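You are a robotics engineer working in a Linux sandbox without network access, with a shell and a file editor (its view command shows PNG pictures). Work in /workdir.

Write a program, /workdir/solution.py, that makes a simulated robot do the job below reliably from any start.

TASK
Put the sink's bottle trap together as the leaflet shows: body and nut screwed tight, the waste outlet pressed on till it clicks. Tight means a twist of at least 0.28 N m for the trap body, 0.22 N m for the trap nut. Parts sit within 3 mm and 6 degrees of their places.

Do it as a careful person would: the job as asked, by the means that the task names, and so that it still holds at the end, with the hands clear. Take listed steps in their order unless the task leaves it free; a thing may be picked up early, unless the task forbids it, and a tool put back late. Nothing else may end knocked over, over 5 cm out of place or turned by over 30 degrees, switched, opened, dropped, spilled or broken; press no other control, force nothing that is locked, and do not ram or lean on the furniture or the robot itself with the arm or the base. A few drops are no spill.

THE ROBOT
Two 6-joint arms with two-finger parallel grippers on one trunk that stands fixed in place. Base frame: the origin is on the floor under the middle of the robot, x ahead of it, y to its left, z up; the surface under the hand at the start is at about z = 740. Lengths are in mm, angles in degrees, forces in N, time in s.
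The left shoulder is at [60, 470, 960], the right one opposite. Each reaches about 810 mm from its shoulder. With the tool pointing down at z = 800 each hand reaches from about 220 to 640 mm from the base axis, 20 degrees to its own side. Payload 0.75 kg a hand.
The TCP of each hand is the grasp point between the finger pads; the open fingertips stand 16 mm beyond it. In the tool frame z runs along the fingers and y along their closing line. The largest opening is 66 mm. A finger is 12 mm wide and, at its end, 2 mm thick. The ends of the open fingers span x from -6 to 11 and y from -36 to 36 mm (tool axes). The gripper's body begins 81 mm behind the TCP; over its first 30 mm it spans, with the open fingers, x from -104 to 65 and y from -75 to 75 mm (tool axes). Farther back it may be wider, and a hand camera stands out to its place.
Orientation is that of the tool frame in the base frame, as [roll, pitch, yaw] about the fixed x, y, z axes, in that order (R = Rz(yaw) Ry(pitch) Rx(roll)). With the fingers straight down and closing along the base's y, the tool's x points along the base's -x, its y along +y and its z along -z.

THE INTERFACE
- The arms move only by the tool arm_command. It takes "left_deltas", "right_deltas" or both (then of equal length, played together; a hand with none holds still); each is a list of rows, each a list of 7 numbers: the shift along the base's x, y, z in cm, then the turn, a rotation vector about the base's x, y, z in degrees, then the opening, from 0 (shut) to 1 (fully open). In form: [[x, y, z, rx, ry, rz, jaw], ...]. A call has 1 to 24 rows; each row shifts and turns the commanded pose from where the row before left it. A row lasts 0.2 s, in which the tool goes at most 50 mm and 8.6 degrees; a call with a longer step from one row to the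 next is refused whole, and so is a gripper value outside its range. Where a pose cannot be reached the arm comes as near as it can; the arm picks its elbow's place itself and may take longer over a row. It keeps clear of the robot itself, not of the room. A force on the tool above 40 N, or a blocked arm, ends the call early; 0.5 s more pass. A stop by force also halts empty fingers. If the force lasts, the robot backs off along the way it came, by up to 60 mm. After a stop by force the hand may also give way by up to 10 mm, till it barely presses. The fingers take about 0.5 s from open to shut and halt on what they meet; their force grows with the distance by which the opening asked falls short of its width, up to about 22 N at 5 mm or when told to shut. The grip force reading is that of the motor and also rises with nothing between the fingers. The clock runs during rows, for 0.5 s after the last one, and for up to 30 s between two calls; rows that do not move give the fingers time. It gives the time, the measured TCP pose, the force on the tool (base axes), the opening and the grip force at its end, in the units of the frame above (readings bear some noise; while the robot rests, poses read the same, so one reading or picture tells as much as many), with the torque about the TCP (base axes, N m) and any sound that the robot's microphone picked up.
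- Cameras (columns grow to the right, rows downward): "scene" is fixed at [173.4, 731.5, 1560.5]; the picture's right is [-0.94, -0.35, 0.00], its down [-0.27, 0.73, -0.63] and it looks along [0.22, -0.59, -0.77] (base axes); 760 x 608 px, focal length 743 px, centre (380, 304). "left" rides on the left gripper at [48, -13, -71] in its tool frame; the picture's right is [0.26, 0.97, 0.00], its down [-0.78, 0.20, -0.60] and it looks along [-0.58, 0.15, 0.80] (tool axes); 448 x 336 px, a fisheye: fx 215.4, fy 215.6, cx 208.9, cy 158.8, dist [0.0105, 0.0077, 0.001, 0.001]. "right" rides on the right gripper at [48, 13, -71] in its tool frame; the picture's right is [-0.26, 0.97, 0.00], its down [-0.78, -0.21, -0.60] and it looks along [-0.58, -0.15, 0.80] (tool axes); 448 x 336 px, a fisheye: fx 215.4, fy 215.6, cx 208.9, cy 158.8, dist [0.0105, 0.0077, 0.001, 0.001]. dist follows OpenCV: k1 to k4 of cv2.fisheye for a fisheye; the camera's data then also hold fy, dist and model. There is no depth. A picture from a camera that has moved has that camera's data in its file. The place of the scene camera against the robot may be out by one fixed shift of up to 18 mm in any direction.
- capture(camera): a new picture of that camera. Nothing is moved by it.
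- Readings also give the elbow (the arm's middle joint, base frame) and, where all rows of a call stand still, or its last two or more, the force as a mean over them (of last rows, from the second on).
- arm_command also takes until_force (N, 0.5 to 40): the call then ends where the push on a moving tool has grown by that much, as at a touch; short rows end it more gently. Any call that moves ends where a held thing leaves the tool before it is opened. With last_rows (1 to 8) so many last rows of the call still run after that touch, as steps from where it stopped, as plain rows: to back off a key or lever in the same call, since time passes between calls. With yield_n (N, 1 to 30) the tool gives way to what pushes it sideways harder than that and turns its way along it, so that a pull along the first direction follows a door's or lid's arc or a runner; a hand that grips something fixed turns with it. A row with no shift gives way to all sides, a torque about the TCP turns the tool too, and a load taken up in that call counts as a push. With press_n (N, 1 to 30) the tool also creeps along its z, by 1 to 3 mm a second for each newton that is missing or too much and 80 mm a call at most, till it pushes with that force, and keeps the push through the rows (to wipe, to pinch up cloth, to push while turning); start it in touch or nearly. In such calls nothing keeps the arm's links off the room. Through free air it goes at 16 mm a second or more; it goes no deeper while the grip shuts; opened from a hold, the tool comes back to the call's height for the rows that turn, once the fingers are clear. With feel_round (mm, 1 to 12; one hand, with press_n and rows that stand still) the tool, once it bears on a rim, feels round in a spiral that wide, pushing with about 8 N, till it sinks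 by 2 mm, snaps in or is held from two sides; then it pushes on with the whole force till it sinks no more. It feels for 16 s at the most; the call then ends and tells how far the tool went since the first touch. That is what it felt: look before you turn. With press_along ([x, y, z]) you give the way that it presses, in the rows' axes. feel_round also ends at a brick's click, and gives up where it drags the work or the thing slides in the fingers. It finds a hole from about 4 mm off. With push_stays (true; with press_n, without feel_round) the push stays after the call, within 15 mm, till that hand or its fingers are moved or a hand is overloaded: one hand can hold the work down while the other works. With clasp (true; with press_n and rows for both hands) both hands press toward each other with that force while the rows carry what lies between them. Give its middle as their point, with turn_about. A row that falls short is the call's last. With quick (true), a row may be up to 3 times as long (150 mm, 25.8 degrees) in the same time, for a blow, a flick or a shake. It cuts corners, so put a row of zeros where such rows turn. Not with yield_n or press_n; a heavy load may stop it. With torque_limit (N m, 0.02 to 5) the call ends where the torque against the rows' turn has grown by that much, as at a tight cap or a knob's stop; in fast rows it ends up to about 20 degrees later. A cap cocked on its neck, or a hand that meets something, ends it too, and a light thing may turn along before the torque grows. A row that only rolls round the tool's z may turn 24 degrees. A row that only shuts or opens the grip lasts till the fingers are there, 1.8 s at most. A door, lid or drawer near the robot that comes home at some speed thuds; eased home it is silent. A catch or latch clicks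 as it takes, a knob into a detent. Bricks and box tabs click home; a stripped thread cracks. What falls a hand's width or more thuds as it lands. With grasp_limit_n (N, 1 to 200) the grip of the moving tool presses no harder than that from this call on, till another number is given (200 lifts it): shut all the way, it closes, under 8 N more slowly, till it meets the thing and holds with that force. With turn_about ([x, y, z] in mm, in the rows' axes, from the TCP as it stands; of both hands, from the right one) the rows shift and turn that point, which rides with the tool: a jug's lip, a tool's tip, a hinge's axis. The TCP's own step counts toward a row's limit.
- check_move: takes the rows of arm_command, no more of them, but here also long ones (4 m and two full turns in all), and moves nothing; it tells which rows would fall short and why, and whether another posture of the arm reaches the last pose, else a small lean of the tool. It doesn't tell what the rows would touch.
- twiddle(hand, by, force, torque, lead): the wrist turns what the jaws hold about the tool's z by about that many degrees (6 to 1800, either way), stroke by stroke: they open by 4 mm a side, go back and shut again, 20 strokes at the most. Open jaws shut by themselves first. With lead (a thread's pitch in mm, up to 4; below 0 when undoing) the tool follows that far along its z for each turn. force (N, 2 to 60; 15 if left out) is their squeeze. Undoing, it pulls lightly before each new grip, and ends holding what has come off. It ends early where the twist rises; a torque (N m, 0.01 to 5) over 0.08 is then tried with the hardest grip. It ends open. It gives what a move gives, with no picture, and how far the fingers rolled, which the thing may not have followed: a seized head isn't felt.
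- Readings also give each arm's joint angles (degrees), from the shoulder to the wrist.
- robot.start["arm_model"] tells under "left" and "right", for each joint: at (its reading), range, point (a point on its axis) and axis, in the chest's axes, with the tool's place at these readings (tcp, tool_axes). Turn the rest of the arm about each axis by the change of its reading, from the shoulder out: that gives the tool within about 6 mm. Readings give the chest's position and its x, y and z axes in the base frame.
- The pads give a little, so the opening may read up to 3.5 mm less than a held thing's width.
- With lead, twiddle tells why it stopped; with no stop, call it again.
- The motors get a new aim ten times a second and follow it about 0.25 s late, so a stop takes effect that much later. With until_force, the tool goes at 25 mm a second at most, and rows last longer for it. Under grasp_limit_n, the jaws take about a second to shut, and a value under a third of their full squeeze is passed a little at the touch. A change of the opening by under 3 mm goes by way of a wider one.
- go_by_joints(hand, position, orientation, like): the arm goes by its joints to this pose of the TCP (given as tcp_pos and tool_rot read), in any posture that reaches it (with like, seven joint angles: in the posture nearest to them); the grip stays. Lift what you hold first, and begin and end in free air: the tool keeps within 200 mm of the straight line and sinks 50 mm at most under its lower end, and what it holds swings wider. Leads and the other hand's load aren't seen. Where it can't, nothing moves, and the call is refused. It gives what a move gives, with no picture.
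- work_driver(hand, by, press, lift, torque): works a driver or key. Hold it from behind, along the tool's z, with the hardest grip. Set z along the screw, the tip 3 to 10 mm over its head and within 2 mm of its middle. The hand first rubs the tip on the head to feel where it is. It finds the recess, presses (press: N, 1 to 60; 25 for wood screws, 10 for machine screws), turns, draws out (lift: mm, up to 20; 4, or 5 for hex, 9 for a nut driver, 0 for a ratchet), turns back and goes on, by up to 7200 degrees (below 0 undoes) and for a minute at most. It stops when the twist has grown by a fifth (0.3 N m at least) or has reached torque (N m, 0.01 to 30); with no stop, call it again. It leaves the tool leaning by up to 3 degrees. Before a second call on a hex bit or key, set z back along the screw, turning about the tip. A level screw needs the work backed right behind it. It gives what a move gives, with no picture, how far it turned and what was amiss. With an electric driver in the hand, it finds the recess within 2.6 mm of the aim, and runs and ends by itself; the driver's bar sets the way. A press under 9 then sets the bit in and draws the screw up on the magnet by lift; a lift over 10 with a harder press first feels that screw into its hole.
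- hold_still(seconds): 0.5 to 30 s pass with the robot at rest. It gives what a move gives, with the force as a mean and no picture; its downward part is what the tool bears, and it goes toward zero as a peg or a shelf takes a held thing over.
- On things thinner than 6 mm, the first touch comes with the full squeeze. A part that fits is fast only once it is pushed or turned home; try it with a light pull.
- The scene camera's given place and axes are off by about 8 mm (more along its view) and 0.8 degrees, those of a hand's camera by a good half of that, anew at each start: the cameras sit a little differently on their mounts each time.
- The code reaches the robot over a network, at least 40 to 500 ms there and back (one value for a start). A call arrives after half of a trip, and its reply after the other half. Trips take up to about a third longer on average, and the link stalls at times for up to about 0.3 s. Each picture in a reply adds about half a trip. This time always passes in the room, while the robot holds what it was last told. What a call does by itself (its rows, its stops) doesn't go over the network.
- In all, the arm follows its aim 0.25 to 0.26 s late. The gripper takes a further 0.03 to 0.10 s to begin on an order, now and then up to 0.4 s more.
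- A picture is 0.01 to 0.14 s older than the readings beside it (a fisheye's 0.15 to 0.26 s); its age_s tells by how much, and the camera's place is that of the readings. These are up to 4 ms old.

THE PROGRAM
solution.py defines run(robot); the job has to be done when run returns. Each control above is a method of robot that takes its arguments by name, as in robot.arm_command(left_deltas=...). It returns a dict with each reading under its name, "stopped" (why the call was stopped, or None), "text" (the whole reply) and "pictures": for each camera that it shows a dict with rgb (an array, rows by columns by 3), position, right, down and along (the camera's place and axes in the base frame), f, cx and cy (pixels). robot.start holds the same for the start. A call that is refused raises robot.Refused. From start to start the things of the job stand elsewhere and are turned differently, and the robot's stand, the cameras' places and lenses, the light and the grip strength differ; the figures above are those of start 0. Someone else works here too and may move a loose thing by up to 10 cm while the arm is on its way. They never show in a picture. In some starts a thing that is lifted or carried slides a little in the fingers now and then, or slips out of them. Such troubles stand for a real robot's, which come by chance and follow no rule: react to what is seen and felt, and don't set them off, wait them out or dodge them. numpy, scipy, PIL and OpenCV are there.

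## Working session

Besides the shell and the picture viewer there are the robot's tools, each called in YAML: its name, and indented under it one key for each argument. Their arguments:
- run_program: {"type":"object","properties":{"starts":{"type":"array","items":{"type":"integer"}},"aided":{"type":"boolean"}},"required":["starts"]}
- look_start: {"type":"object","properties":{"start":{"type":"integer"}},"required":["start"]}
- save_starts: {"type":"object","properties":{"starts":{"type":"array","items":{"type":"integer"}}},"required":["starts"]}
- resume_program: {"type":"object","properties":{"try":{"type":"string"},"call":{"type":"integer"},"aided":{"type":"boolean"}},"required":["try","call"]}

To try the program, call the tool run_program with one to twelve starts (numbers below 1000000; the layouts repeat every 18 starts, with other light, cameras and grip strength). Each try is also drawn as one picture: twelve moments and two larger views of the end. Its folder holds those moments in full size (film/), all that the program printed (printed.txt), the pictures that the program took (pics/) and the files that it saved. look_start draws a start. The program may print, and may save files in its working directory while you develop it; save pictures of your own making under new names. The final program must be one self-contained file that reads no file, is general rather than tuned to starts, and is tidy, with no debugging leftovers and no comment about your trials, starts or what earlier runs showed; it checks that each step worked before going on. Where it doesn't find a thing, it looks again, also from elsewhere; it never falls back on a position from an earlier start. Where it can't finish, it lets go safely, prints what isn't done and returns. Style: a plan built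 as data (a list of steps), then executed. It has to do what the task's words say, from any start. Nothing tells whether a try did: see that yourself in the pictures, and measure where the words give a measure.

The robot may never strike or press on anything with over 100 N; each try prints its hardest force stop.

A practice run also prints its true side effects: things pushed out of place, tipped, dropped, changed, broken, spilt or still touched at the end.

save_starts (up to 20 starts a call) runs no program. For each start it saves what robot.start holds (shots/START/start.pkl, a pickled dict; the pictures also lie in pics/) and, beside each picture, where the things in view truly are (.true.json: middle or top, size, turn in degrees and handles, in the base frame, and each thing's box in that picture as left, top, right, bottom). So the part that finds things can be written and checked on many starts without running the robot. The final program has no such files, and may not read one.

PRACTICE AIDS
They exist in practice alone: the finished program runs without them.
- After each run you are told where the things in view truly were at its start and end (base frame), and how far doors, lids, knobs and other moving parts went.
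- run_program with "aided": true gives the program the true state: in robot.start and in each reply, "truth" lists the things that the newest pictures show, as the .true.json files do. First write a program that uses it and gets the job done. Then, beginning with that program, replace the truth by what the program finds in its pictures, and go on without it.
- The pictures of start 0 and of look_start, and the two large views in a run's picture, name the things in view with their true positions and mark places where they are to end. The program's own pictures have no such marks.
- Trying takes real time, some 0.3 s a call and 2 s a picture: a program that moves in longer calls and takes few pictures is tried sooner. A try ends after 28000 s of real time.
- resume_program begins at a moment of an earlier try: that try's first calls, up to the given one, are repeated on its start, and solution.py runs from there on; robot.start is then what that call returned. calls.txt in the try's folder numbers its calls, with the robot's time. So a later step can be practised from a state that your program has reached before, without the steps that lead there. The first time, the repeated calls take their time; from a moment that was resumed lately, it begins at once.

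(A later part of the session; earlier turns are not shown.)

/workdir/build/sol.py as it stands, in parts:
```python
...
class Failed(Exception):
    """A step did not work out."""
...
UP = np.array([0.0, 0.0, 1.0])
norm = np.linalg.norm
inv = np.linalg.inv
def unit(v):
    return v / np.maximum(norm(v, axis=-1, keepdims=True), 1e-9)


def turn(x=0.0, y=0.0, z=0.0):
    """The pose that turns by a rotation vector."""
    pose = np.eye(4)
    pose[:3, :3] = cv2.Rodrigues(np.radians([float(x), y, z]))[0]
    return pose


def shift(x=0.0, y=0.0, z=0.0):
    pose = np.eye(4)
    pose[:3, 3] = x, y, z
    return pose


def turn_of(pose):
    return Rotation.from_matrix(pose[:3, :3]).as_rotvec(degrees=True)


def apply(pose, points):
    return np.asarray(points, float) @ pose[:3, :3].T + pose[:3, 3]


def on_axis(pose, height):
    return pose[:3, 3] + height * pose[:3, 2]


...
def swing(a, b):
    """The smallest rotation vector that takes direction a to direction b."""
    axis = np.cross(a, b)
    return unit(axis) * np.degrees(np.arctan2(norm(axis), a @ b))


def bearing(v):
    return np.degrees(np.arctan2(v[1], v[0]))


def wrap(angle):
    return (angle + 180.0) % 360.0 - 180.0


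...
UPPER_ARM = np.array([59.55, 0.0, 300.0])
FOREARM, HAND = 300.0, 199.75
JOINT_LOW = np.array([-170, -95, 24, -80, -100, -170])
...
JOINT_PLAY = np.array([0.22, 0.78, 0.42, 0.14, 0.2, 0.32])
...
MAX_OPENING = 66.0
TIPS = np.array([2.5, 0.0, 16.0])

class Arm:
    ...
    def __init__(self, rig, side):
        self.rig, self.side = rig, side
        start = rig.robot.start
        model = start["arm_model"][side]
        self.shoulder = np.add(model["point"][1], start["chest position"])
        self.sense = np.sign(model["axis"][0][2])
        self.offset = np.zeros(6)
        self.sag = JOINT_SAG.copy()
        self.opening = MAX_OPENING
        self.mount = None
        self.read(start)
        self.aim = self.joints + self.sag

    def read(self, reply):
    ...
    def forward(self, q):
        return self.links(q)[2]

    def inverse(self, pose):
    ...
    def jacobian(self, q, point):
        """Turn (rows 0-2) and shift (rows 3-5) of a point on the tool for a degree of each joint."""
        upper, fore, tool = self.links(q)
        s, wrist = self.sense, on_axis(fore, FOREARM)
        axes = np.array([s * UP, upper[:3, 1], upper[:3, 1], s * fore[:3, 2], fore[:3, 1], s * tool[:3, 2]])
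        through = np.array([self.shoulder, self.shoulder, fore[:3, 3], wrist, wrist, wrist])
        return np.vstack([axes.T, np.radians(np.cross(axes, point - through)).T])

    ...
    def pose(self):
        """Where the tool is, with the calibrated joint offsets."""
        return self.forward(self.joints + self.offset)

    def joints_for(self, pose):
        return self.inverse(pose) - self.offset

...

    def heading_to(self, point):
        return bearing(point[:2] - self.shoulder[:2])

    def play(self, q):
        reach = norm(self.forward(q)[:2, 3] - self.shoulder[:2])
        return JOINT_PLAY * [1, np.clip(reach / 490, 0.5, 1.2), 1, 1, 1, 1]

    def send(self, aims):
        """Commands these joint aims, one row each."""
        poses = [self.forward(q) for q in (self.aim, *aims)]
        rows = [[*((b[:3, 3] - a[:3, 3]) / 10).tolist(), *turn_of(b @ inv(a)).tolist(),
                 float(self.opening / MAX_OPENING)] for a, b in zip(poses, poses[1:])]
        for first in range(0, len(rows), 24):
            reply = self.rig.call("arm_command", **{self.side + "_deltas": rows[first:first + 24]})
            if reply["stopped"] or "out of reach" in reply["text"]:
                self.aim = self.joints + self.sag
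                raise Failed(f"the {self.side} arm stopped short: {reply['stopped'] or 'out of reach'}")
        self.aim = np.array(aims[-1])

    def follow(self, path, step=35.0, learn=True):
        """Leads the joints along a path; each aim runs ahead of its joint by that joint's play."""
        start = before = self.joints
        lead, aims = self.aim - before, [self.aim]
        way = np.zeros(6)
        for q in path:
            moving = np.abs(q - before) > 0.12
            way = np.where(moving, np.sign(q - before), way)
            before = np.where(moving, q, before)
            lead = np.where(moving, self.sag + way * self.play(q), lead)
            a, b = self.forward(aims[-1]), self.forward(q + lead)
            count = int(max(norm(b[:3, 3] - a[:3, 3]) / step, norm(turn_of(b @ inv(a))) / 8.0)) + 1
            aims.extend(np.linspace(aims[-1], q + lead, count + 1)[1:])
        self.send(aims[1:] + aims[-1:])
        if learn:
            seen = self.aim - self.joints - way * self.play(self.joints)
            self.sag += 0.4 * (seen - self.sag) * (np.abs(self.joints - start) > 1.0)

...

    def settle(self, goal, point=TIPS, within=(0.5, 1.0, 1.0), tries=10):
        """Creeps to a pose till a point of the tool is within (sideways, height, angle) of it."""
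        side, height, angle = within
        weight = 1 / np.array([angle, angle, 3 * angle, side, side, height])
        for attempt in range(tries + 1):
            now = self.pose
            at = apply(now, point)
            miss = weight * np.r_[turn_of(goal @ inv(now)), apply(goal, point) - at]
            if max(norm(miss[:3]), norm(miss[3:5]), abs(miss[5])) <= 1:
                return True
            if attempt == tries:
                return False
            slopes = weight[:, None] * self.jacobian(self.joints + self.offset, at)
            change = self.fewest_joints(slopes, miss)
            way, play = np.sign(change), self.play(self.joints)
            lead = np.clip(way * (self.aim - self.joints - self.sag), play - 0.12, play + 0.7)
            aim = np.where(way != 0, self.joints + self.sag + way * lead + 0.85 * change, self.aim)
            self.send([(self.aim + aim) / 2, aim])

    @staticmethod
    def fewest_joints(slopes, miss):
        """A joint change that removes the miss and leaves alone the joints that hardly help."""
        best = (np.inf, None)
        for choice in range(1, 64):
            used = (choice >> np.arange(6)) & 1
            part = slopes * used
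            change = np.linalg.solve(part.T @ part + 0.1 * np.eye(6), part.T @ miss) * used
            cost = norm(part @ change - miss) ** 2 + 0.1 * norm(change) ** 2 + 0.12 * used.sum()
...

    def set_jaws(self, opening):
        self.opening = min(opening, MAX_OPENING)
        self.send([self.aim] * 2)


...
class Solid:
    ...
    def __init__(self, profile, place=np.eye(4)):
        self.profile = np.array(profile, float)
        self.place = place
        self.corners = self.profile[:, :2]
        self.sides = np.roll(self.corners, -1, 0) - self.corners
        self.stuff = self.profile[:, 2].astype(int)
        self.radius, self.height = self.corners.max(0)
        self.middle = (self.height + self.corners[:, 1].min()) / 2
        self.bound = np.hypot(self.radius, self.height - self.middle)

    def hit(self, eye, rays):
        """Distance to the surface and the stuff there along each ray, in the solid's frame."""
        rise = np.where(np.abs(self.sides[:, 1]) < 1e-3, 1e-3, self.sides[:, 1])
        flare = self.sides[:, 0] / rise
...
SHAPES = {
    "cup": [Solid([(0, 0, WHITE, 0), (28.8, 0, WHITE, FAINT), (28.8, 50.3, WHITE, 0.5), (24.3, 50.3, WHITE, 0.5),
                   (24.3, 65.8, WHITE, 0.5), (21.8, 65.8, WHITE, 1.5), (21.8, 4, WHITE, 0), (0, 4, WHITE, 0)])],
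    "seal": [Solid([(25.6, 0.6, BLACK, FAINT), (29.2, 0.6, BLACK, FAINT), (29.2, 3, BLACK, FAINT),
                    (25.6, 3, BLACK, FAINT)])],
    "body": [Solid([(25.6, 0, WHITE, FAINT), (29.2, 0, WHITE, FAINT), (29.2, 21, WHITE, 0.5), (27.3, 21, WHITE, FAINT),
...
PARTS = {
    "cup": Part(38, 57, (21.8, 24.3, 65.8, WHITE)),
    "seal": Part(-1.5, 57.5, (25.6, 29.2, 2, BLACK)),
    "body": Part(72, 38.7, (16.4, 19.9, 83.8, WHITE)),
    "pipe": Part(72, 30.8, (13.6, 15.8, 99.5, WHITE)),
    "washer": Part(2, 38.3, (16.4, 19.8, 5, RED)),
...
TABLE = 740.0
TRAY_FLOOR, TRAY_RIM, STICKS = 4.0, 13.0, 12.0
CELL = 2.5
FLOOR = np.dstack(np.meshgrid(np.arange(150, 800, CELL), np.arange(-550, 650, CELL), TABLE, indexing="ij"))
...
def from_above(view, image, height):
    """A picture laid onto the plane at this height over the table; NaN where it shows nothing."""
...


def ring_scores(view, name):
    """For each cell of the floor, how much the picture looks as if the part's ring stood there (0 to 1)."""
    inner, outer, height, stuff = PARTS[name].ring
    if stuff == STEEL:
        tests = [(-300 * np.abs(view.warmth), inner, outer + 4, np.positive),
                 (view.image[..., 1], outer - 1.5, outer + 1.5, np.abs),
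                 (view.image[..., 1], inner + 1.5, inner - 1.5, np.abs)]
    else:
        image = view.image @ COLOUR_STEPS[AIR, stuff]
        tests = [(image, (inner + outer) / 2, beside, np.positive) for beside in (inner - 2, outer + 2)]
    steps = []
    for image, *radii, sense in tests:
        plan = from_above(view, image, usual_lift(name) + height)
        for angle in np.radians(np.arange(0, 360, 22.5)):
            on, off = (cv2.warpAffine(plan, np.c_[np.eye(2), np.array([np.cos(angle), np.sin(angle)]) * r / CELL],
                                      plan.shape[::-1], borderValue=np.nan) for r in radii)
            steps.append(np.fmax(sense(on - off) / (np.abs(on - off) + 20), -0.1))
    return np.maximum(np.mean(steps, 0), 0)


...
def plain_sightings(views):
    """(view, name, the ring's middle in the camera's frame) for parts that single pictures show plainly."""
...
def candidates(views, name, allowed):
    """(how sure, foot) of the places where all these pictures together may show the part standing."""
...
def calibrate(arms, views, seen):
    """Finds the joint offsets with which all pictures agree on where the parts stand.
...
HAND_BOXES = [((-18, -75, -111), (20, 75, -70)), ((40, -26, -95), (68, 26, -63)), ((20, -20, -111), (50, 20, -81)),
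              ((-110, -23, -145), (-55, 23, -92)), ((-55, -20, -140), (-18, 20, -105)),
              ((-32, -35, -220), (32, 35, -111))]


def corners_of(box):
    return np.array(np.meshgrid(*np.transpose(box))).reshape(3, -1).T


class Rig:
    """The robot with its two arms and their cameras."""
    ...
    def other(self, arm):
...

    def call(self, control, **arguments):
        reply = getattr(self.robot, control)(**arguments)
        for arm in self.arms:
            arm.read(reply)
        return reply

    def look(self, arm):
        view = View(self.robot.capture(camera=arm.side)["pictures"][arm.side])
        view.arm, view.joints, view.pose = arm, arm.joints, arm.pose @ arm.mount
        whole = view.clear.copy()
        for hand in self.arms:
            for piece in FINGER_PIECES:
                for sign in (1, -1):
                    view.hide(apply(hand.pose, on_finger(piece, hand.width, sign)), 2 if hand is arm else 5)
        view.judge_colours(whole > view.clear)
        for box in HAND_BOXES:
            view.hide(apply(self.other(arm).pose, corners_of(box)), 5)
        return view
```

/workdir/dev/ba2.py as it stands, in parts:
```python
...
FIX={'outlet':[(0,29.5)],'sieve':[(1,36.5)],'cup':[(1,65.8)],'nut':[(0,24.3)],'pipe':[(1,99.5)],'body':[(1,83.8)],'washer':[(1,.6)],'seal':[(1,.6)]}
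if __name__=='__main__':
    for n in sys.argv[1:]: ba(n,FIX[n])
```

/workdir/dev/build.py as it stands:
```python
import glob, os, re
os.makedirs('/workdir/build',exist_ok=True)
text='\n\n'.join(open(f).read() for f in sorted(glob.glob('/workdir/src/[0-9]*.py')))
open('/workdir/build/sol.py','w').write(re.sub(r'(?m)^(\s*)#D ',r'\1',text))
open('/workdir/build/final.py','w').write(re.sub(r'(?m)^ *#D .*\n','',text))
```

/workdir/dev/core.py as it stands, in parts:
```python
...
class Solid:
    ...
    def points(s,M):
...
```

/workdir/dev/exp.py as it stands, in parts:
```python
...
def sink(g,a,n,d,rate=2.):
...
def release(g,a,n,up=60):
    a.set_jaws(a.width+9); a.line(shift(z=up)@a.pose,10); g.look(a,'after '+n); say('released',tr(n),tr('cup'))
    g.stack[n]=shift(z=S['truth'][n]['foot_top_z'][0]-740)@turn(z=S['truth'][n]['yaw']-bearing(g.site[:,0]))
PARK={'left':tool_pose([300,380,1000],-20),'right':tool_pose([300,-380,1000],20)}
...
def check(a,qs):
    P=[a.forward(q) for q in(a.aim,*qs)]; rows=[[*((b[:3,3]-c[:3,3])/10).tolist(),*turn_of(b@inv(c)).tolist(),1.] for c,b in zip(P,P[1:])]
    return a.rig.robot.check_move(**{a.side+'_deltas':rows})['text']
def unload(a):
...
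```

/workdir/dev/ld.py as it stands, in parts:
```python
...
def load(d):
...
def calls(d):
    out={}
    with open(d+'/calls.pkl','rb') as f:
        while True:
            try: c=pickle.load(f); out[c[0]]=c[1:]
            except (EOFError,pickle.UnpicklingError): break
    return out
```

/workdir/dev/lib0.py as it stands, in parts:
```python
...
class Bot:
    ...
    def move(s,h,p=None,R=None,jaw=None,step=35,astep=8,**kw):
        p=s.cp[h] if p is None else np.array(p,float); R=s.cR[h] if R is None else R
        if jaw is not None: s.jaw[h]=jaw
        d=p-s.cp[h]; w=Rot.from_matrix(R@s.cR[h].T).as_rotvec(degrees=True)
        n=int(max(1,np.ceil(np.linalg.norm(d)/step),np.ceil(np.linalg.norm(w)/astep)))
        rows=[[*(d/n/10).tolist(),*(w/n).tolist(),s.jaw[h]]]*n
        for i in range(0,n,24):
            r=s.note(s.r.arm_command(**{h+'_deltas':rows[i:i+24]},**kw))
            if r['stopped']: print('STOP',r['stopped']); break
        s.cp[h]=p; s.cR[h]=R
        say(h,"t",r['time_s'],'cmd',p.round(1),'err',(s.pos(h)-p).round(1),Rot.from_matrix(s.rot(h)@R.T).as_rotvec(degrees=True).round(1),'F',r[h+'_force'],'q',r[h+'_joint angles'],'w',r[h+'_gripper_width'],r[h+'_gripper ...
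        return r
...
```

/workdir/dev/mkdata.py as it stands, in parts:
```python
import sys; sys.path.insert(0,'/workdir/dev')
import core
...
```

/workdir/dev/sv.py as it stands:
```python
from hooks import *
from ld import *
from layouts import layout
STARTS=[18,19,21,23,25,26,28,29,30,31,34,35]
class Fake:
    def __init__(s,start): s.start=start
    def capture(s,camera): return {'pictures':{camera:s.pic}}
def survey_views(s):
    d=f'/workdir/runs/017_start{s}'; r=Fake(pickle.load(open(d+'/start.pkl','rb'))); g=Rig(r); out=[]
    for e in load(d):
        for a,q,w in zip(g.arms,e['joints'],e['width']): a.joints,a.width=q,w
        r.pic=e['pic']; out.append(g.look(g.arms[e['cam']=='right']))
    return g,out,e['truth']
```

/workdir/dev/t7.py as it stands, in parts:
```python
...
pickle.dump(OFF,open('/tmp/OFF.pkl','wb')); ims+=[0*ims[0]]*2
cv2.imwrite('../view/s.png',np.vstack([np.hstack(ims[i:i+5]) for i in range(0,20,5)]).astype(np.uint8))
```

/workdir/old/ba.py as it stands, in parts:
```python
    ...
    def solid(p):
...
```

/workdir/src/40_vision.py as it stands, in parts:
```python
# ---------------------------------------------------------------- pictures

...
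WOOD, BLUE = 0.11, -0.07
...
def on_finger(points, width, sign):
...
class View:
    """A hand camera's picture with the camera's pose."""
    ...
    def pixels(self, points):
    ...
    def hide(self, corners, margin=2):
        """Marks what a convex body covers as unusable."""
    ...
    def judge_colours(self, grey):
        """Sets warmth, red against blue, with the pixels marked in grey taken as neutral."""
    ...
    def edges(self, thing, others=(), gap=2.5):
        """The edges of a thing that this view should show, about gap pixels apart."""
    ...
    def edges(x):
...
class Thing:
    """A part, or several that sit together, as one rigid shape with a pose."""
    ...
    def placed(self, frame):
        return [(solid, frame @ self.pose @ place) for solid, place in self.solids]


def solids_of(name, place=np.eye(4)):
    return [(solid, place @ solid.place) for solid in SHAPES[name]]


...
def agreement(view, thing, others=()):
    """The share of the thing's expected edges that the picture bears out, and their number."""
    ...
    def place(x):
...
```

```bash
cd /workdir && grep -h "sank" runs/01[05]_start*/dbg.txt | cut -c1-100 | head -12; python3 - <<'E'
p='src/20_arm.py'; s=open(p).read()
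s=s.replace("""        self.mount = None
""","""        self.mount = None
        self.load = self.grip = None
""")
s=s.replace('''    def heading_to(self, point):
        return bearing(point[:2] - self.shoulder[:2])

    def play(self, q):
        reach = norm(self.forward(q)[:2, 3] - self.shoulder[:2])
        return JOINT_PLAY * [1, np.clip(reach / 490, 0.5, 1.2), 1, 1, 1, 1]
''','''    def heading_to(self, point):
        return bearing(point[:2] - self.shoulder[:2])

    def reach_to(self, points):
        return norm(points[..., :2] - self.shoulder[:2], axis=-1)

    def within_reach(self, pose):
        """The pose, drawn toward the shoulder as far as the arm's length demands."""
        wrist = on_axis(pose, -HAND) - self.shoulder
        excess = norm(wrist[:2]) - np.sqrt(WRIST_REACH ** 2 - wrist[2] ** 2)
        return shift(*-unit(wrist[:2]) * max(excess, 0)) @ pose

    def swung_up(self, pose, point, gap):
        """The pose from which the shoulder alone lowers a point of the tool by this gap."""
        q = self.inverse(pose)
        q[1] += gap / self.jacobian(q, apply(pose, point))[5, 1]
        return self.forward(q)

    def play(self, q):
        return JOINT_PLAY * [1, np.clip(self.reach_to(self.forward(q)[:3, 3]) / 490, 0.5, 1.2), 1, 1, 1, 1]

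    def rows(self, aims):
        poses = [self.forward(q) for q in (self.aim, *aims)]
        return [[*((b[:3, 3] - a[:3, 3]) / 10).tolist(), *turn_of(b @ inv(a)).tolist(),
                 float(self.opening / MAX_OPENING)] for a, b in zip(poses, poses[1:])]

    def allows(self, poses):
        """Whether the robot would let the tool go through these poses."""
        corners = [self.aim] + [self.joints_for(pose) + self.sag for pose in poses]
        aims = [q for a, b in zip(corners, corners[1:]) for q in np.linspace(a, b, 24 // len(poses) + 1)[1:]]
        try:
            return "every row is in reach" in self.rig.robot.check_move(**{self.side + "_deltas": self.rows(aims)})["text"]
        except self.rig.robot.Refused:
            return False
''')
a=s.index('    def send(self'); b=s.index('    def follow(')
s=s[:a]+'''    def send(self, aims):
        """Commands these joint aims, one row each."""
        rows = self.rows(aims)
        for first in range(0, len(rows), 24):
            reply = self.rig.call("arm_command", **{self.side + "_deltas": rows[first:first + 24]})
            if reply["stopped"] or "out of reach" in reply["text"]:
                self.aim = self.joints + (0 if reply["stopped"] else self.sag)
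                raise Failed(f"the {self.side} arm stopped short: {reply['stopped'] or 'out of reach'}")
        self.aim = np.array(aims[-1])

'''+s[b:]
a=s.index('    def settle(self'); b=s.index('    @staticmethod')
s=s[:a]+'''    def settle(self, goal, point=TIPS, within=0.8, gap=None):
        """Creeps to a pose till a point of the tool is within so many mm of its place.

        With a gap, the shoulder rests and the aim is a pose about that much higher, from which it can sink there.
        """
        for _ in range(8):
            at = apply(self.pose, point)
            slopes = self.jacobian(self.joints + self.offset, at)
            miss = np.r_[turn_of(goal @ inv(self.pose)), apply(goal, point) - at]
            if gap:
                arc = np.r_[slopes[:5, 1] / slopes[5, 1], 0]
                slopes, miss = slopes - np.outer(arc, slopes[5]), miss - arc * miss[5]
                slopes[:, 1], miss[5] = 0, np.clip(miss[5] + gap, -2, 4)
            weight = 1 / np.array([1.6, 1.6, 5, within, within, 3 if gap else within])
            miss *= weight
            if max(norm(miss[:3]), norm(miss[3:5]), abs(miss[5])) <= 1:
                break
            change = self.fewest_joints(weight[:, None] * slopes, miss)
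            way, play = np.sign(change), self.play(self.joints)
            lead = np.clip(way * (self.aim - self.joints - self.sag), play - 0.12, play + 0.7)
            aim = np.where(way != 0, self.joints + self.sag + way * lead + 0.8 * change, self.aim)
            self.send(np.linspace(self.aim, aim, 4)[1:])
        #D say('    settle', _, miss / weight)

'''+s[b:]
a=s.index('    def set_jaws')
s=s[:a]+'''    def sink(self, depth):
        """Lowers the tool by the shoulder alone, which leaves the other joints where they are."""
        slope = self.jacobian(self.joints, self.pose[:3, 3])[5, 1]
        first, last = self.aim.copy(), self.aim.copy()
        first[1] = max(first[1], self.joints[1] + self.sag[1] + self.play(self.joints)[1] - 0.1)
        last[1] = first[1] - max(depth, 0) / slope
        self.send([(self.aim + first) / 2, *np.linspace(first, last, int(max(depth, 0) / 1.5) + 2)])

    def press(self, force, till=None):
        """Bears down from the shoulder with this force, or till that sound; the other joints keep their angles."""
        held = self.joints
        for _ in range(14):
            missing = force - self.force[2]
            #D say('    press', self.force, apply(self.pose, TIPS), 'lag', self.aim - self.joints)
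            if missing < 1.5 or till and till in self.rig.heard:
                break
            aim = self.aim + 0.7 * (held - self.joints) * (0, 0, 1, 0, 1, 0)
            aim[1] += min(0.1 * missing, 0.6)
            self.send([(self.aim + aim) / 2, aim, aim, aim])

    def ease(self):
        """Stops pushing and twisting."""
        aim = self.joints + self.sag
        self.send([(self.aim + aim) / 2, aim, aim])

    def roll(self, by):
        """Turns the wrist alone; a positive angle is clockwise from above."""
        aim = self.aim + self.sense * by * np.eye(6)[5]
        self.send([*np.linspace(self.aim, aim, int(abs(by) / 20) + 2)[1:], aim, aim])

    @property
    def rolled(self):
        return self.sense * self.aim[5]

    def set_jaws(self, opening):
        self.opening = min(opening, MAX_OPENING)
        self.send([self.aim] * 2)
'''
s=s.replace("FOREARM, HAND = 300.0, 199.75","FOREARM, HAND, WRIST_REACH = 300.0, 199.75, 596.0")
s=s.replace("TIPS = np.array([2.5, 0.0, 16.0])","TIPS = np.array([2.5, 0.0, 16.0])")
open(p,'w').write(s)

p='src/30_shapes.py'; s=open(p).read()
s=s.replace('''        self.bound = np.hypot(self.radius, self.height - self.middle)
''','''        self.bound = np.hypot(self.radius, self.height - self.middle)
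        wall = np.vstack([np.linspace(corner, corner + side, int(side[1] / 12) + 2)
                          for corner, side in zip(self.corners, self.sides) if side[1] > 0])
        self.skin = np.array([(r * np.cos(a), r * np.sin(a), z) for r, z in wall for a in np.arange(0, 6.2, np.pi / 6)])
''')
open(p,'w').write(s)

p='src/40_vision.py'; s=open(p).read()
s=s.replace('''for solid, place in self.solids]

''','''for solid, place in self.solids]

    def skin(self):
        return np.vstack([apply(pose, solid.skin) for solid, pose in self.placed(np.eye(4))])

''',1)
open(p,'w').write(s)

p='src/50_rig.py'; s=open(p).read()
s=s.replace('''

def corners_of(box):
    return np.array(np.meshgrid(*np.transpose(box))).reshape(3, -1).T
''','''FINGER_BOXES = [((-6, 0, 2), (11, 8, 16)), ((-12, 1, -14), (15, 15, 2)), ((-19, 3, -34), (19, 22, -14)),
                ((-27, 5, -70), (27, 26, -34))]


def corners_of(box, count=2):
    return np.array(np.meshgrid(*np.linspace(*box, count).T)).reshape(3, -1).T


HAND_POINTS = np.vstack([corners_of(box, 3) for box in HAND_BOXES])


def clearance(tool, opening, obstacles, load=None):
    """The gap that the hand, with a load (points in the tool frame), leaves to these points and to the table."""
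    boxes = [on_finger(box, opening, sign) for box in FINGER_BOXES for sign in (1, -1)] + HAND_BOXES
    if load is not None:
        boxes.append((load.min(0), load.max(0)))
    low, high = np.sort(boxes, 1).transpose(1, 0, 2)
    near = apply(inv(tool), obstacles[norm(obstacles - on_axis(tool, -70), axis=1) < 210])[:, None]
    gaps = norm(np.maximum(0, np.maximum(low - near, near - high)), axis=2)
    return min(gaps.min(initial=60), apply(tool, HAND_POINTS)[:, 2].min() - TABLE - TRAY_FLOOR)
''').replace("((-32, -35, -220), (32, 35, -111))","((-32, -35, -230), (32, 35, -111))")
s=s.replace('''            arm.read(reply)
        return reply''','''            arm.read(reply)
        self.heard += str(reply.get("sound", ""))
        return reply''')
s=s.replace('''            view.hide(apply(self.other(arm).pose, corners_of(box)), 5)
''','''            view.hide(apply(self.other(arm).pose, corners_of(box)), 5)
        #D keep(self, view)
''')
open(p,'w').write(s)

p='src/45_spotting.py'; s=open(p).read()
s=s.replace('''        tests = [(-300 * np.abs(view.warmth), inner, outer + 4, np.positive),
                 (view.image[..., 1], outer - 1.5, outer + 1.5, np.abs),
                 (view.image[..., 1], inner + 1.5, inner - 1.5, np.abs)]
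''','''        tests = [(-300 * np.abs(view.warmth), inner, outer + 4, np.positive),
                 (view.image[..., 1], outer - 1.5, outer + 1.5, np.abs)]
''')
open(p,'w').write(s)
E
cat > src/55_bench.py <<'E'
# ---------------------------------------------------------------- what stands on the table

LEAFLET_HEIGHT, LEAFLET_SLOPE = 270.0, 2.8
ROBOT_FRONT = np.array([(150.0, y, z) for y in range(-560, 561, 20) for z in (815, 835)])
SEARCH_ORDER = ("seal", "nut", "cup", "pipe", "body", "washer", "outlet", "sieve")


def disc(size):
    return cv2.getStructuringElement(cv2.MORPH_ELLIPSE, (int(size / CELL) | 1,) * 2)


def without_specks(mask, size):
    return cv2.morphologyEx(np.uint8(mask), cv2.MORPH_OPEN, disc(size))


def without_holes(mask, size):
    return cv2.morphologyEx(np.uint8(mask), cv2.MORPH_CLOSE, disc(size))


def cell_of(point):
    return tuple(np.clip(np.round((point[:2] - FLOOR[0, 0, :2]) / CELL).astype(int), 0, np.subtract(FLOOR.shape[:2], 1)))


def ground_shares(views):
    """For each cell of the floor, the shares of the pictures that show it as wood and as tray."""
    warmth = np.array([from_above(view, view.warmth, TRAY_RIM / 2) for view in views])
    shown = np.maximum(np.isfinite(warmth).sum(0), 1)
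    return (warmth > WOOD).sum(0) / shown, (warmth < BLUE).sum(0) / shown


def find_spout(views, thing, others=()):
    """Turns the thing about its axis till its spout is where the pictures show it."""
    spout = Thing([pair for pair in thing.solids if pair[0] is SHAPES["body"][1]], thing.pose)
    rest = Thing([pair for pair in thing.solids if pair[0] is not SHAPES["body"][1]], thing.pose)

    def score(pose):
        spout.pose = pose
        seen = [agreement(view, spout, [rest, *others]) for view in views]
        return sum((share - 0.25) * np.sqrt(count) for share, count in seen)

    thing.pose = max((thing.pose @ turn(z=angle) for angle in range(0, 360, 4)), key=score)


class Stack(Thing):
    """The cup with the parts that are on it so far."""

    def __init__(self, pose):
        super().__init__([], pose)
        self.seats = {}
        self.seat("cup", 0.0)

    def seat(self, name, height):
        self.seats[name] = height
        self.solids = [pair for part, z in self.seats.items() for pair in solids_of(part, shift(z=z))]

    @property
    def top(self):
        return max(z + SHAPES[part][0].height for part, z in self.seats.items())


class Bench:
    """The table with its trays, the leaflet, the loose parts and the stack."""

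    def __init__(self, views):
        self.parts, self.stack = {}, None
        wood, blue = ground_shares(views)
        self.tray = np.zeros(wood.shape, np.uint8)
        self.tray_headings, rims = [], []
        mask = without_specks(without_holes(without_specks((blue > wood) & (blue > 0.25), 8), 60), 40)
        for outline in cv2.findContours(mask, cv2.RETR_EXTERNAL, cv2.CHAIN_APPROX_NONE)[0]:
            box = cv2.minAreaRect(outline)
            if 120 < min(box[1]) * CELL and max(box[1]) * CELL < 400:
                cv2.fillConvexPoly(self.tray, np.int32(np.round(cv2.boxPoints(box))), len(self.tray_headings) + 1)
                corners = np.c_[cv2.boxPoints(box)[:, ::-1] * CELL, np.full(4, TRAY_RIM)] + FLOOR[0, 0]
                sides = np.roll(corners, -1, 0) - corners
                self.tray_headings.append(bearing(min(sides, key=norm)))
                rims += [np.linspace(corner, corner + side, 30) for corner, side in zip(corners, sides)]
        self.table = without_holes(without_specks((wood > 0.25) | (self.tray > 0), 15), 135)
        behind = (self.table == 0) & (FLOOR[..., 0] > 450)
        height = cv2.dilate(np.cumsum(behind, 0) * CELL * LEAFLET_SLOPE, np.ones((1, 15)))[::2, ::8]
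        leaflet = (FLOOR[::2, ::8] + height[..., None] * UP)[(height > 0) & (height < LEAFLET_HEIGHT)]
        self.fixtures = np.vstack([ROBOT_FRONT, leaflet, *rims])

    def floor_at(self, point):
        return np.r_[point[:2], TABLE + TRAY_FLOOR * (self.tray[cell_of(point)] > 0)]

    def level_spots(self, radius):
        """Points of the table and of the trays' floors that are level this far round."""
        level = (cv2.erode(np.uint8(self.tray > 0), disc(2 * radius + 12))
                 | cv2.erode(self.table & (self.tray == 0), disc(2 * radius)))
        return np.array([self.floor_at(point) for point in FLOOR[::4, ::4][level[::4, ::4] > 0]])

    def things(self, but=None):
        return [thing for thing in (*self.parts.values(), self.stack) if thing not in (None, but)]

    def obstacles(self, but=None):
        return np.vstack([self.fixtures] + [thing.skin() for thing in self.things(but)])

    def find(self, views, names, least):
        """Enters those of these parts that the pictures show at least so surely."""
        bare = sum(ground_shares(views))
        for name in (name for name in SEARCH_ORDER if name in names):
            allowed = self.table * (1.0 if name in ("seal", "washer") else 1.15 - cv2.blur(bare, (13, 13)))
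            for thing in self.things():
                allowed = allowed * (norm(FLOOR[..., :2] - thing.pose[:2, 3], axis=2) > 35)
            sure, foot = max(candidates(views, name, allowed), key=lambda found: found[0], default=(0, None))
            #D say('  find', name, '%.2f' % sure, foot, err(name, foot))
            if sure >= least:
                thing = Thing(solids_of(name), shift(*foot + STICKS * UP if name == "seal" else self.floor_at(foot)))
                if name == "body":
                    find_spout(sorted(views, key=lambda view: norm(on_axis(view.pose, 200) - foot))[:6], thing)
                    #D say('  spout', err(name, thing.pose))
                self.parts[name] = thing
E
cat > dev/hooks.py <<'E'
import os; os.environ['OPENBLAS_NUM_THREADS']='1'
import sys, pickle, time; sys.path[:0]=['/workdir/build','/workdir/dev']
import sol; from sol import *
cv2.setNumThreads(1); np.set_printoptions(suppress=True,linewidth=200,precision=1)
S=dict(calls=0,truth={},pics=0,t=0,n=0); LIVE=dict(on=False,pic=None)
def say(*a):
    if not LIVE['on']: return LIVE.get('quiet') or print(*a)
    with open('dbg.txt','a') as f: print(f"[{S['calls']}]",*a,file=f)
SKIP=('left_','right_','chest','left joints','right joints','text','truth','pictures','time_s','taken')
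class Spy:
    def __init__(s,r):
        s._r=r; s.start=r.start; s.Refused=r.Refused; s._note(r.start); LIVE['on']=True
    def _note(s,r):
        for t in r.get('truth',[]):
            k=t['name'].split()[-1]+('' if 'tray' not in t['name'] else 'L' if min(t['size'][:2])>180 else 'R'); S['truth'][k]=dict(t,call=S['calls'])
    def __getattr__(s,n):
        if n.startswith('__'): raise AttributeError(n)
        def f(**kw):
            r=getattr(s._r,n)(**kw); S['calls']+=1; s._note(r); S['t']=r.get('time_s',S['t'])
            x={k:v for k,v in r.items() if not k.startswith(SKIP) and v}
            if n=='check_move':
                if 'every row is in reach' not in r['text']: say('  CHECK',r['text'][:200].replace('\n',' '))
            elif x: say('  REPLY',n,x)
            if n=='capture': LIVE['pic']=r['pictures'][kw['camera']]
            with open('calls.pkl','ab') as fh: pickle.dump((S['calls'],n,kw,{k:v for k,v in r.items() if k!='pictures'}),fh)
            return r
        return f
def keep(rig,v):
    if not LIVE['on']: return
    with open('log.pkl','ab') as f: pickle.dump(dict(pic=LIVE['pic'],pose=v.pose,clear=np.packbits(v.clear),cam=v.arm.side,call=S['calls'],truth=dict(S['truth']),joints=[a.joints for a in rig.arms],width=[a.width for a in rig.arms],tool=v.arm.pose,grip=v.arm.grip,load=v.arm.load),f)
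def save(job,name):
    r=job.rig.robot; job.rig.robot=None; pickle.dump((job,dict(S)),open(f'state_{name}.pkl','wb')); job.rig.robot=r
def draw(view,things,others=(),scale=3,size=None,center=None):
    im=cv2.resize(np.ascontiguousarray(np.clip(view.image[...,2::-1],0,255).astype(np.uint8)),None,fx=scale,fy=scale,interpolation=cv2.INTER_CUBIC); al=[]
    for th,c in zip(things,[(0,255,0),(255,0,255),(0,255,255),(255,255,0)]*4):
        uv=view.edges(th,[*things,*others],3).pixels; al.append(uv)
        for u in np.round((uv+.5)*scale-1).astype(int): im[max(u[1],0):u[1]+2,max(u[0],0):u[0]+2]=c
    if size:
        al=np.vstack(al+[np.zeros((0,2))]); c=view.pixels(center) if center is not None else (al.min(0)+al.max(0))/2 if len(al) else view.centre
        im=cv2.getRectSubPix(im,(size,size),tuple(np.round(c*scale)+.5))
    return np.ascontiguousarray(im[::-1,::-1])
def pic(tag,view,things):
    if LIVE['on']:
        im=draw(view,things,scale=2,size=400); cv2.putText(im,f"{S['calls']} {tag}",(4,16),0,.55,(0,255,255),2); cv2.imwrite(f"v{S['calls']:04d}.jpg",im)
def tr(*ns):
    return ' | '.join(f"{n} {np.array(t['centre'][:2])} z{t['foot_top_z'][0]:.0f} yaw{t['yaw']:.0f} t{t['tilt']}"+'(old)'*(t.get('call',0)<S['calls']) for n in ns if (t:=S['truth'].get(n)))
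def true_pose(n,truth=None):
    t=(truth or S['truth'])[n]; return shift(*t['centre'][:2],t['foot_top_z'][0])@turn(z=t['yaw'])@shift(-14.5*(n=='body'))
def err(n,p):
    if n not in S['truth'] or p is None: return ''
    T=true_pose(n); return f"err {p-T[:3,3]}" if p.ndim==1 else f"err {p[:3,3]-T[:3,3]} tilt {swing(UP,p[:3,2])[:2]}"+(f" yaw {wrap(bearing(p[:,0])-bearing(T[:,0])):.0f}" if n=='body' else '')
def view_of(e):
    v=View(e['pic']); v.pose=e['pose'].copy(); w=v.clear; c=e['clear']; v.clear=c.copy() if c.ndim==2 else np.unpackbits(c).reshape(w.shape); v.judge_colours(w>v.clear); return v
for _k in 'say keep save pic tr err S true_pose'.split(): setattr(sol,_k,globals()[_k])
E
python3 dev/build.py; cd dev; cat > t6.py <<'E'
from sv import *
from multiprocessing import Pool
def job(s):
    g,V,T=survey_views(s); S['truth']=T; LIVE['quiet']=1; calibrate(g.arms,V,plain_sightings(V)); B=Bench(V); B.find(V,PARTS,.6)
    E={n:th.pose[:2,3]-true_pose(n)[:2,3] for n,th in B.parts.items()}; m=np.median(list(E.values()),0)
    out=f"{s} missing {set(PARTS)-set(E)} gauge {m} worst {max(norm(e-m) for e in E.values()):.1f} spout {err('body',B.parts['body'].pose)[-4:]} trays"
    for k,h in enumerate(B.tray_headings):
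        c=FLOOR[B.tray==k+1].mean(0)[:2]; t=min((T['trayL'],T['trayR']),key=lambda t:norm(c-t['centre'][:2])); out+=f" {c-m-t['centre'][:2]} {wrap(2*(h-t['yaw']))/2:.0f} {(B.tray==k+1).sum()*CELL**2/np.prod(t['size'][:2]):.2f}"
    im=np.dstack([(B.tray>0)*200,B.table*60,B.table*120]).astype(np.uint8)
    for p in B.obstacles(): im[cell_of(p)]=255
    for p in B.level_spots(45): im[cell_of(p)]=(0,255,0)
    pickle.dump(B,open(f'/tmp/bench{s}.pkl','wb'))
    return out,im[::-1,::-1][:,30:-50]
if __name__=='__main__':
    R=Pool(2).map(job,STARTS); print(*[r[0] for r in R],sep='\n'); ims=[r[1] for r in R]
    cv2.imwrite('../view/s.png',np.vstack([np.hstack(ims[i:i+4]) for i in range(0,12,4)]))
E
rm -f ../view/*; python3 t6.py
```

```text
[54]   sank 4 [-0.4  1.  65.6  0.2  0.1] F [-2.1  3.5  0.2]
[55]   sank 4 [-2.   0.9 59.8  0.1  0.7] F [-1.   3.2  1.3]
[56]   sank 4 [-3.7  0.8 55.  -0.   1.3] F [-1.4  2.3  1.6]
[57]   sank 4 [-4.2  0.5 51.9 -0.1  1.7] F [-3.   3.9  4.5]
[58]   sank 4 [-4.   0.5 51.8 -0.1  1.8] F [-3.3  5.3 10.5]
[91]   sank 4 [ 2.5  0.1 68.6 -0.  -0.6] F [-1.3  1.9  0.2]
[92]   sank 4 [ 1.4  0.3 64.9  0.1 -0.2] F [-1.7  3.1  2.5]
[93]   sank 4 [ 2.1  0.3 64.7  0.1  0. ] F [-1.9  5.8  7.8]
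[94]   sank 4 [ 3.3  0.4 64.8  0.1 -0.2] F [-1.8  4.1 14.3]
[95]   sank 4 [ 4.2  0.2 64.7  0.1 -0.1] F [-2.9  5.3 18.8]
[40]   sank 4 [-0.8  0.5 64.1  0.  -0.1] F [ 0.5 -1.5  1.2]
[41]   sank 4 [-2.7  0.4 59.7 -0.1  0.5] F [ 0.9 -0.9  1.5]
18 missing set() gauge [2.8 1.1] worst 4.1 spout aw 1 trays [  0.4 -18.6] 0 1.30 [-10.1  -3.5] -1 1.19
19 missing set() gauge [0.2 0.2] worst 2.8 spout aw 1 trays [ 2.8 -2. ] 0 1.06 [ 4.3 -1.5] 0 1.09
21 missing set() gauge [0.1 0.9] worst 2.7 spout aw 1 trays [4.4 0.3] 0 1.12 [1.9 1.6] 0 1.10
23 missing set() gauge [1.1 0.3] worst 2.6 spout aw 2 trays [ 3.4 -0.3] -0 1.07 [10.6  1.4] -1 1.18
25 missing set() gauge [5.6 1.6] worst 7.2 spout w -9 trays [ 1.4 -1.6] 0 1.11 [0.2 9.7] -0 1.19
26 missing {'outlet'} gauge [ 5.7 -0. ] worst 2.1 spout aw 3 trays [  5. -10.] 0 1.23 [-28.5  71.3] -86 2.55
28 missing set() gauge [ 1.7 -0.3] worst 2.5 spout w -2 trays [1.9 0.3] -0 1.09 [ 1.3 -0.9] 0 1.12
29 missing set() gauge [2.  0.2] worst 3.7 spout w -1 trays [2.5 1.8] 0 1.08 [3.4 1. ] 0 1.06
30 missing set() gauge [5.  0.9] worst 5.1 spout w -3 trays [ 3.2 -0.3] -1 1.11 [2.6 0.4] -1 1.12
31 missing set() gauge [-5.9  0.6] worst 7.8 spout aw 0 trays [6.6 1.9] 0 1.14 [ 1.8 -0.2] -0 1.08
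34 missing set() gauge [ 2.3 -2.4] worst 4.6 spout w -2 trays [ 4.7 -0.2] -0 1.09 [2.8 0.5] -1 1.13
35 missing set() gauge [0. 0.] worst 9.2 spout w -2 trays [1.6 0.9] -0 1.09 [-1.8 -0. ] 0 1.14
```

View /workdir/view/s.png

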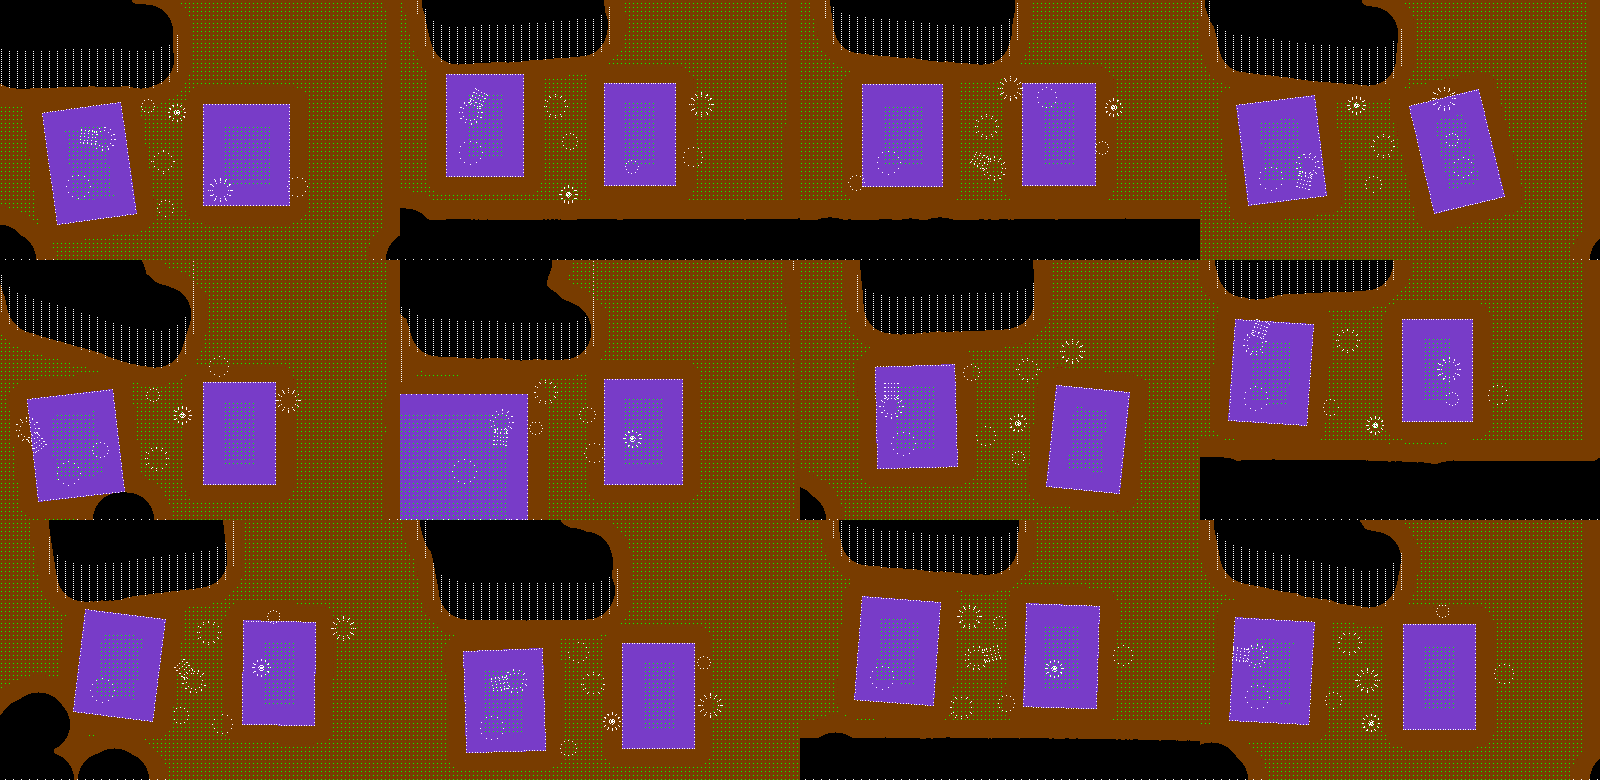

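```bash
cd /workdir && python3 - <<'E'
p='src/55_bench.py'; s=open(p).read()
a=s.index('def without_specks'); b=s.index('def cell_of')
s=s[:a]+s[b:]
a=s.index('        mask = without_specks'); b=s.index('        behind = ')
s=s[:a]+'''        for size in TRAYS:
            box = find_tray((blue - wood) * (self.tray == 0), size)
            cv2.fillConvexPoly(self.tray, np.int32(np.round(box)), len(self.tray_headings) + 1)
            corners = np.c_[box[:, ::-1] * CELL, np.full(4, TRAY_RIM)] + FLOOR[0, 0]
            sides = np.roll(corners, -1, 0) - corners
            self.tray_headings.append(bearing(min(sides, key=norm)))
            rims += [np.linspace(corner, corner + side, 30) for corner, side in zip(corners, sides)]
        bare = cv2.morphologyEx(np.uint8((wood > 0.25) | (self.tray > 0)), cv2.MORPH_OPEN, disc(15))
        self.table = cv2.morphologyEx(np.pad(bare, 50), cv2.MORPH_CLOSE, np.ones((41, 41)))[50:-50, 50:-50]
'''+s[b:]
s=s.replace('''def find_spout(''','''def find_tray(blue, size):
    """The corners (column, row) of the rectangle of this size that is most blue inside and least so outside."""
    found = []
    for angle in range(0, 180, 2):
        pattern = np.zeros((151, 151), np.float32)
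        for border, value in ((24, -1), (0, 1), (-24, 0.1)):
            box = cv2.boxPoints(((75, 75), tuple(np.add(size, border) / CELL), angle))
            cv2.fillConvexPoly(pattern, np.int32(np.round(box)), value)
        _, score, _, middle = cv2.minMaxLoc(cv2.filter2D(np.float32(blue), -1, pattern, borderType=cv2.BORDER_CONSTANT))
        found.append((score, (middle, tuple(np.divide(size, CELL)), angle)))
    return cv2.boxPoints(max(found)[1])


def find_spout(''')
s=s.replace("LEAFLET_HEIGHT, LEAFLET_SLOPE","TRAYS = ((250, 190), (250, 170))\nLEAFLET_HEIGHT, LEAFLET_SLOPE",1)
open(p,'w').write(s)
E
python3 dev/build.py; cd dev; rm -f ../view/*; python3 t6.py | sed 's/gauge.*trays//'
```

```text
18 missing set()  [ 1.7 -6.1] 0 1.14 [2.7 8.4] -1 0.92
19 missing set()  [ 2.8 -0.7] 0 1.02 [ 4.3 -0.2] 0 1.02
21 missing set()  [1.9 1.6] 0 1.02 [ 4.4 -0.9] 0 1.02
23 missing set()  [ 3.4 -0.3] -1 1.04 [ 0.9 -0.4] -2 1.03
25 missing set()  [0.4 0.4] -1 1.04 [1.4 0.9] 0 1.02
26 missing {'outlet'}  [ 3.8 -7.5] 0 1.14 [ 0.2 10. ] -2 0.92
28 missing set()  [1.3 0.3] 2 1.14 [  2.8 -12.7] -2 0.92
29 missing set()  [ 3.5 -0.2] 0 1.02 [2.5 1.8] 0 1.02
30 missing set()  [3.  1.6] 0 1.04 [-0.5 -0.9] 0 1.02
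31 missing set()  [ 2.4 -0.1] -2 1.02 [5.4 1.9] 0 1.02
34 missing set()  [3.7 0.4] 0 1.02 [2.2 0.4] 1 1.02
35 missing set()  [ 1.  -0.5] -1 1.02 [-0.5 -0. ] 0 1.02
```

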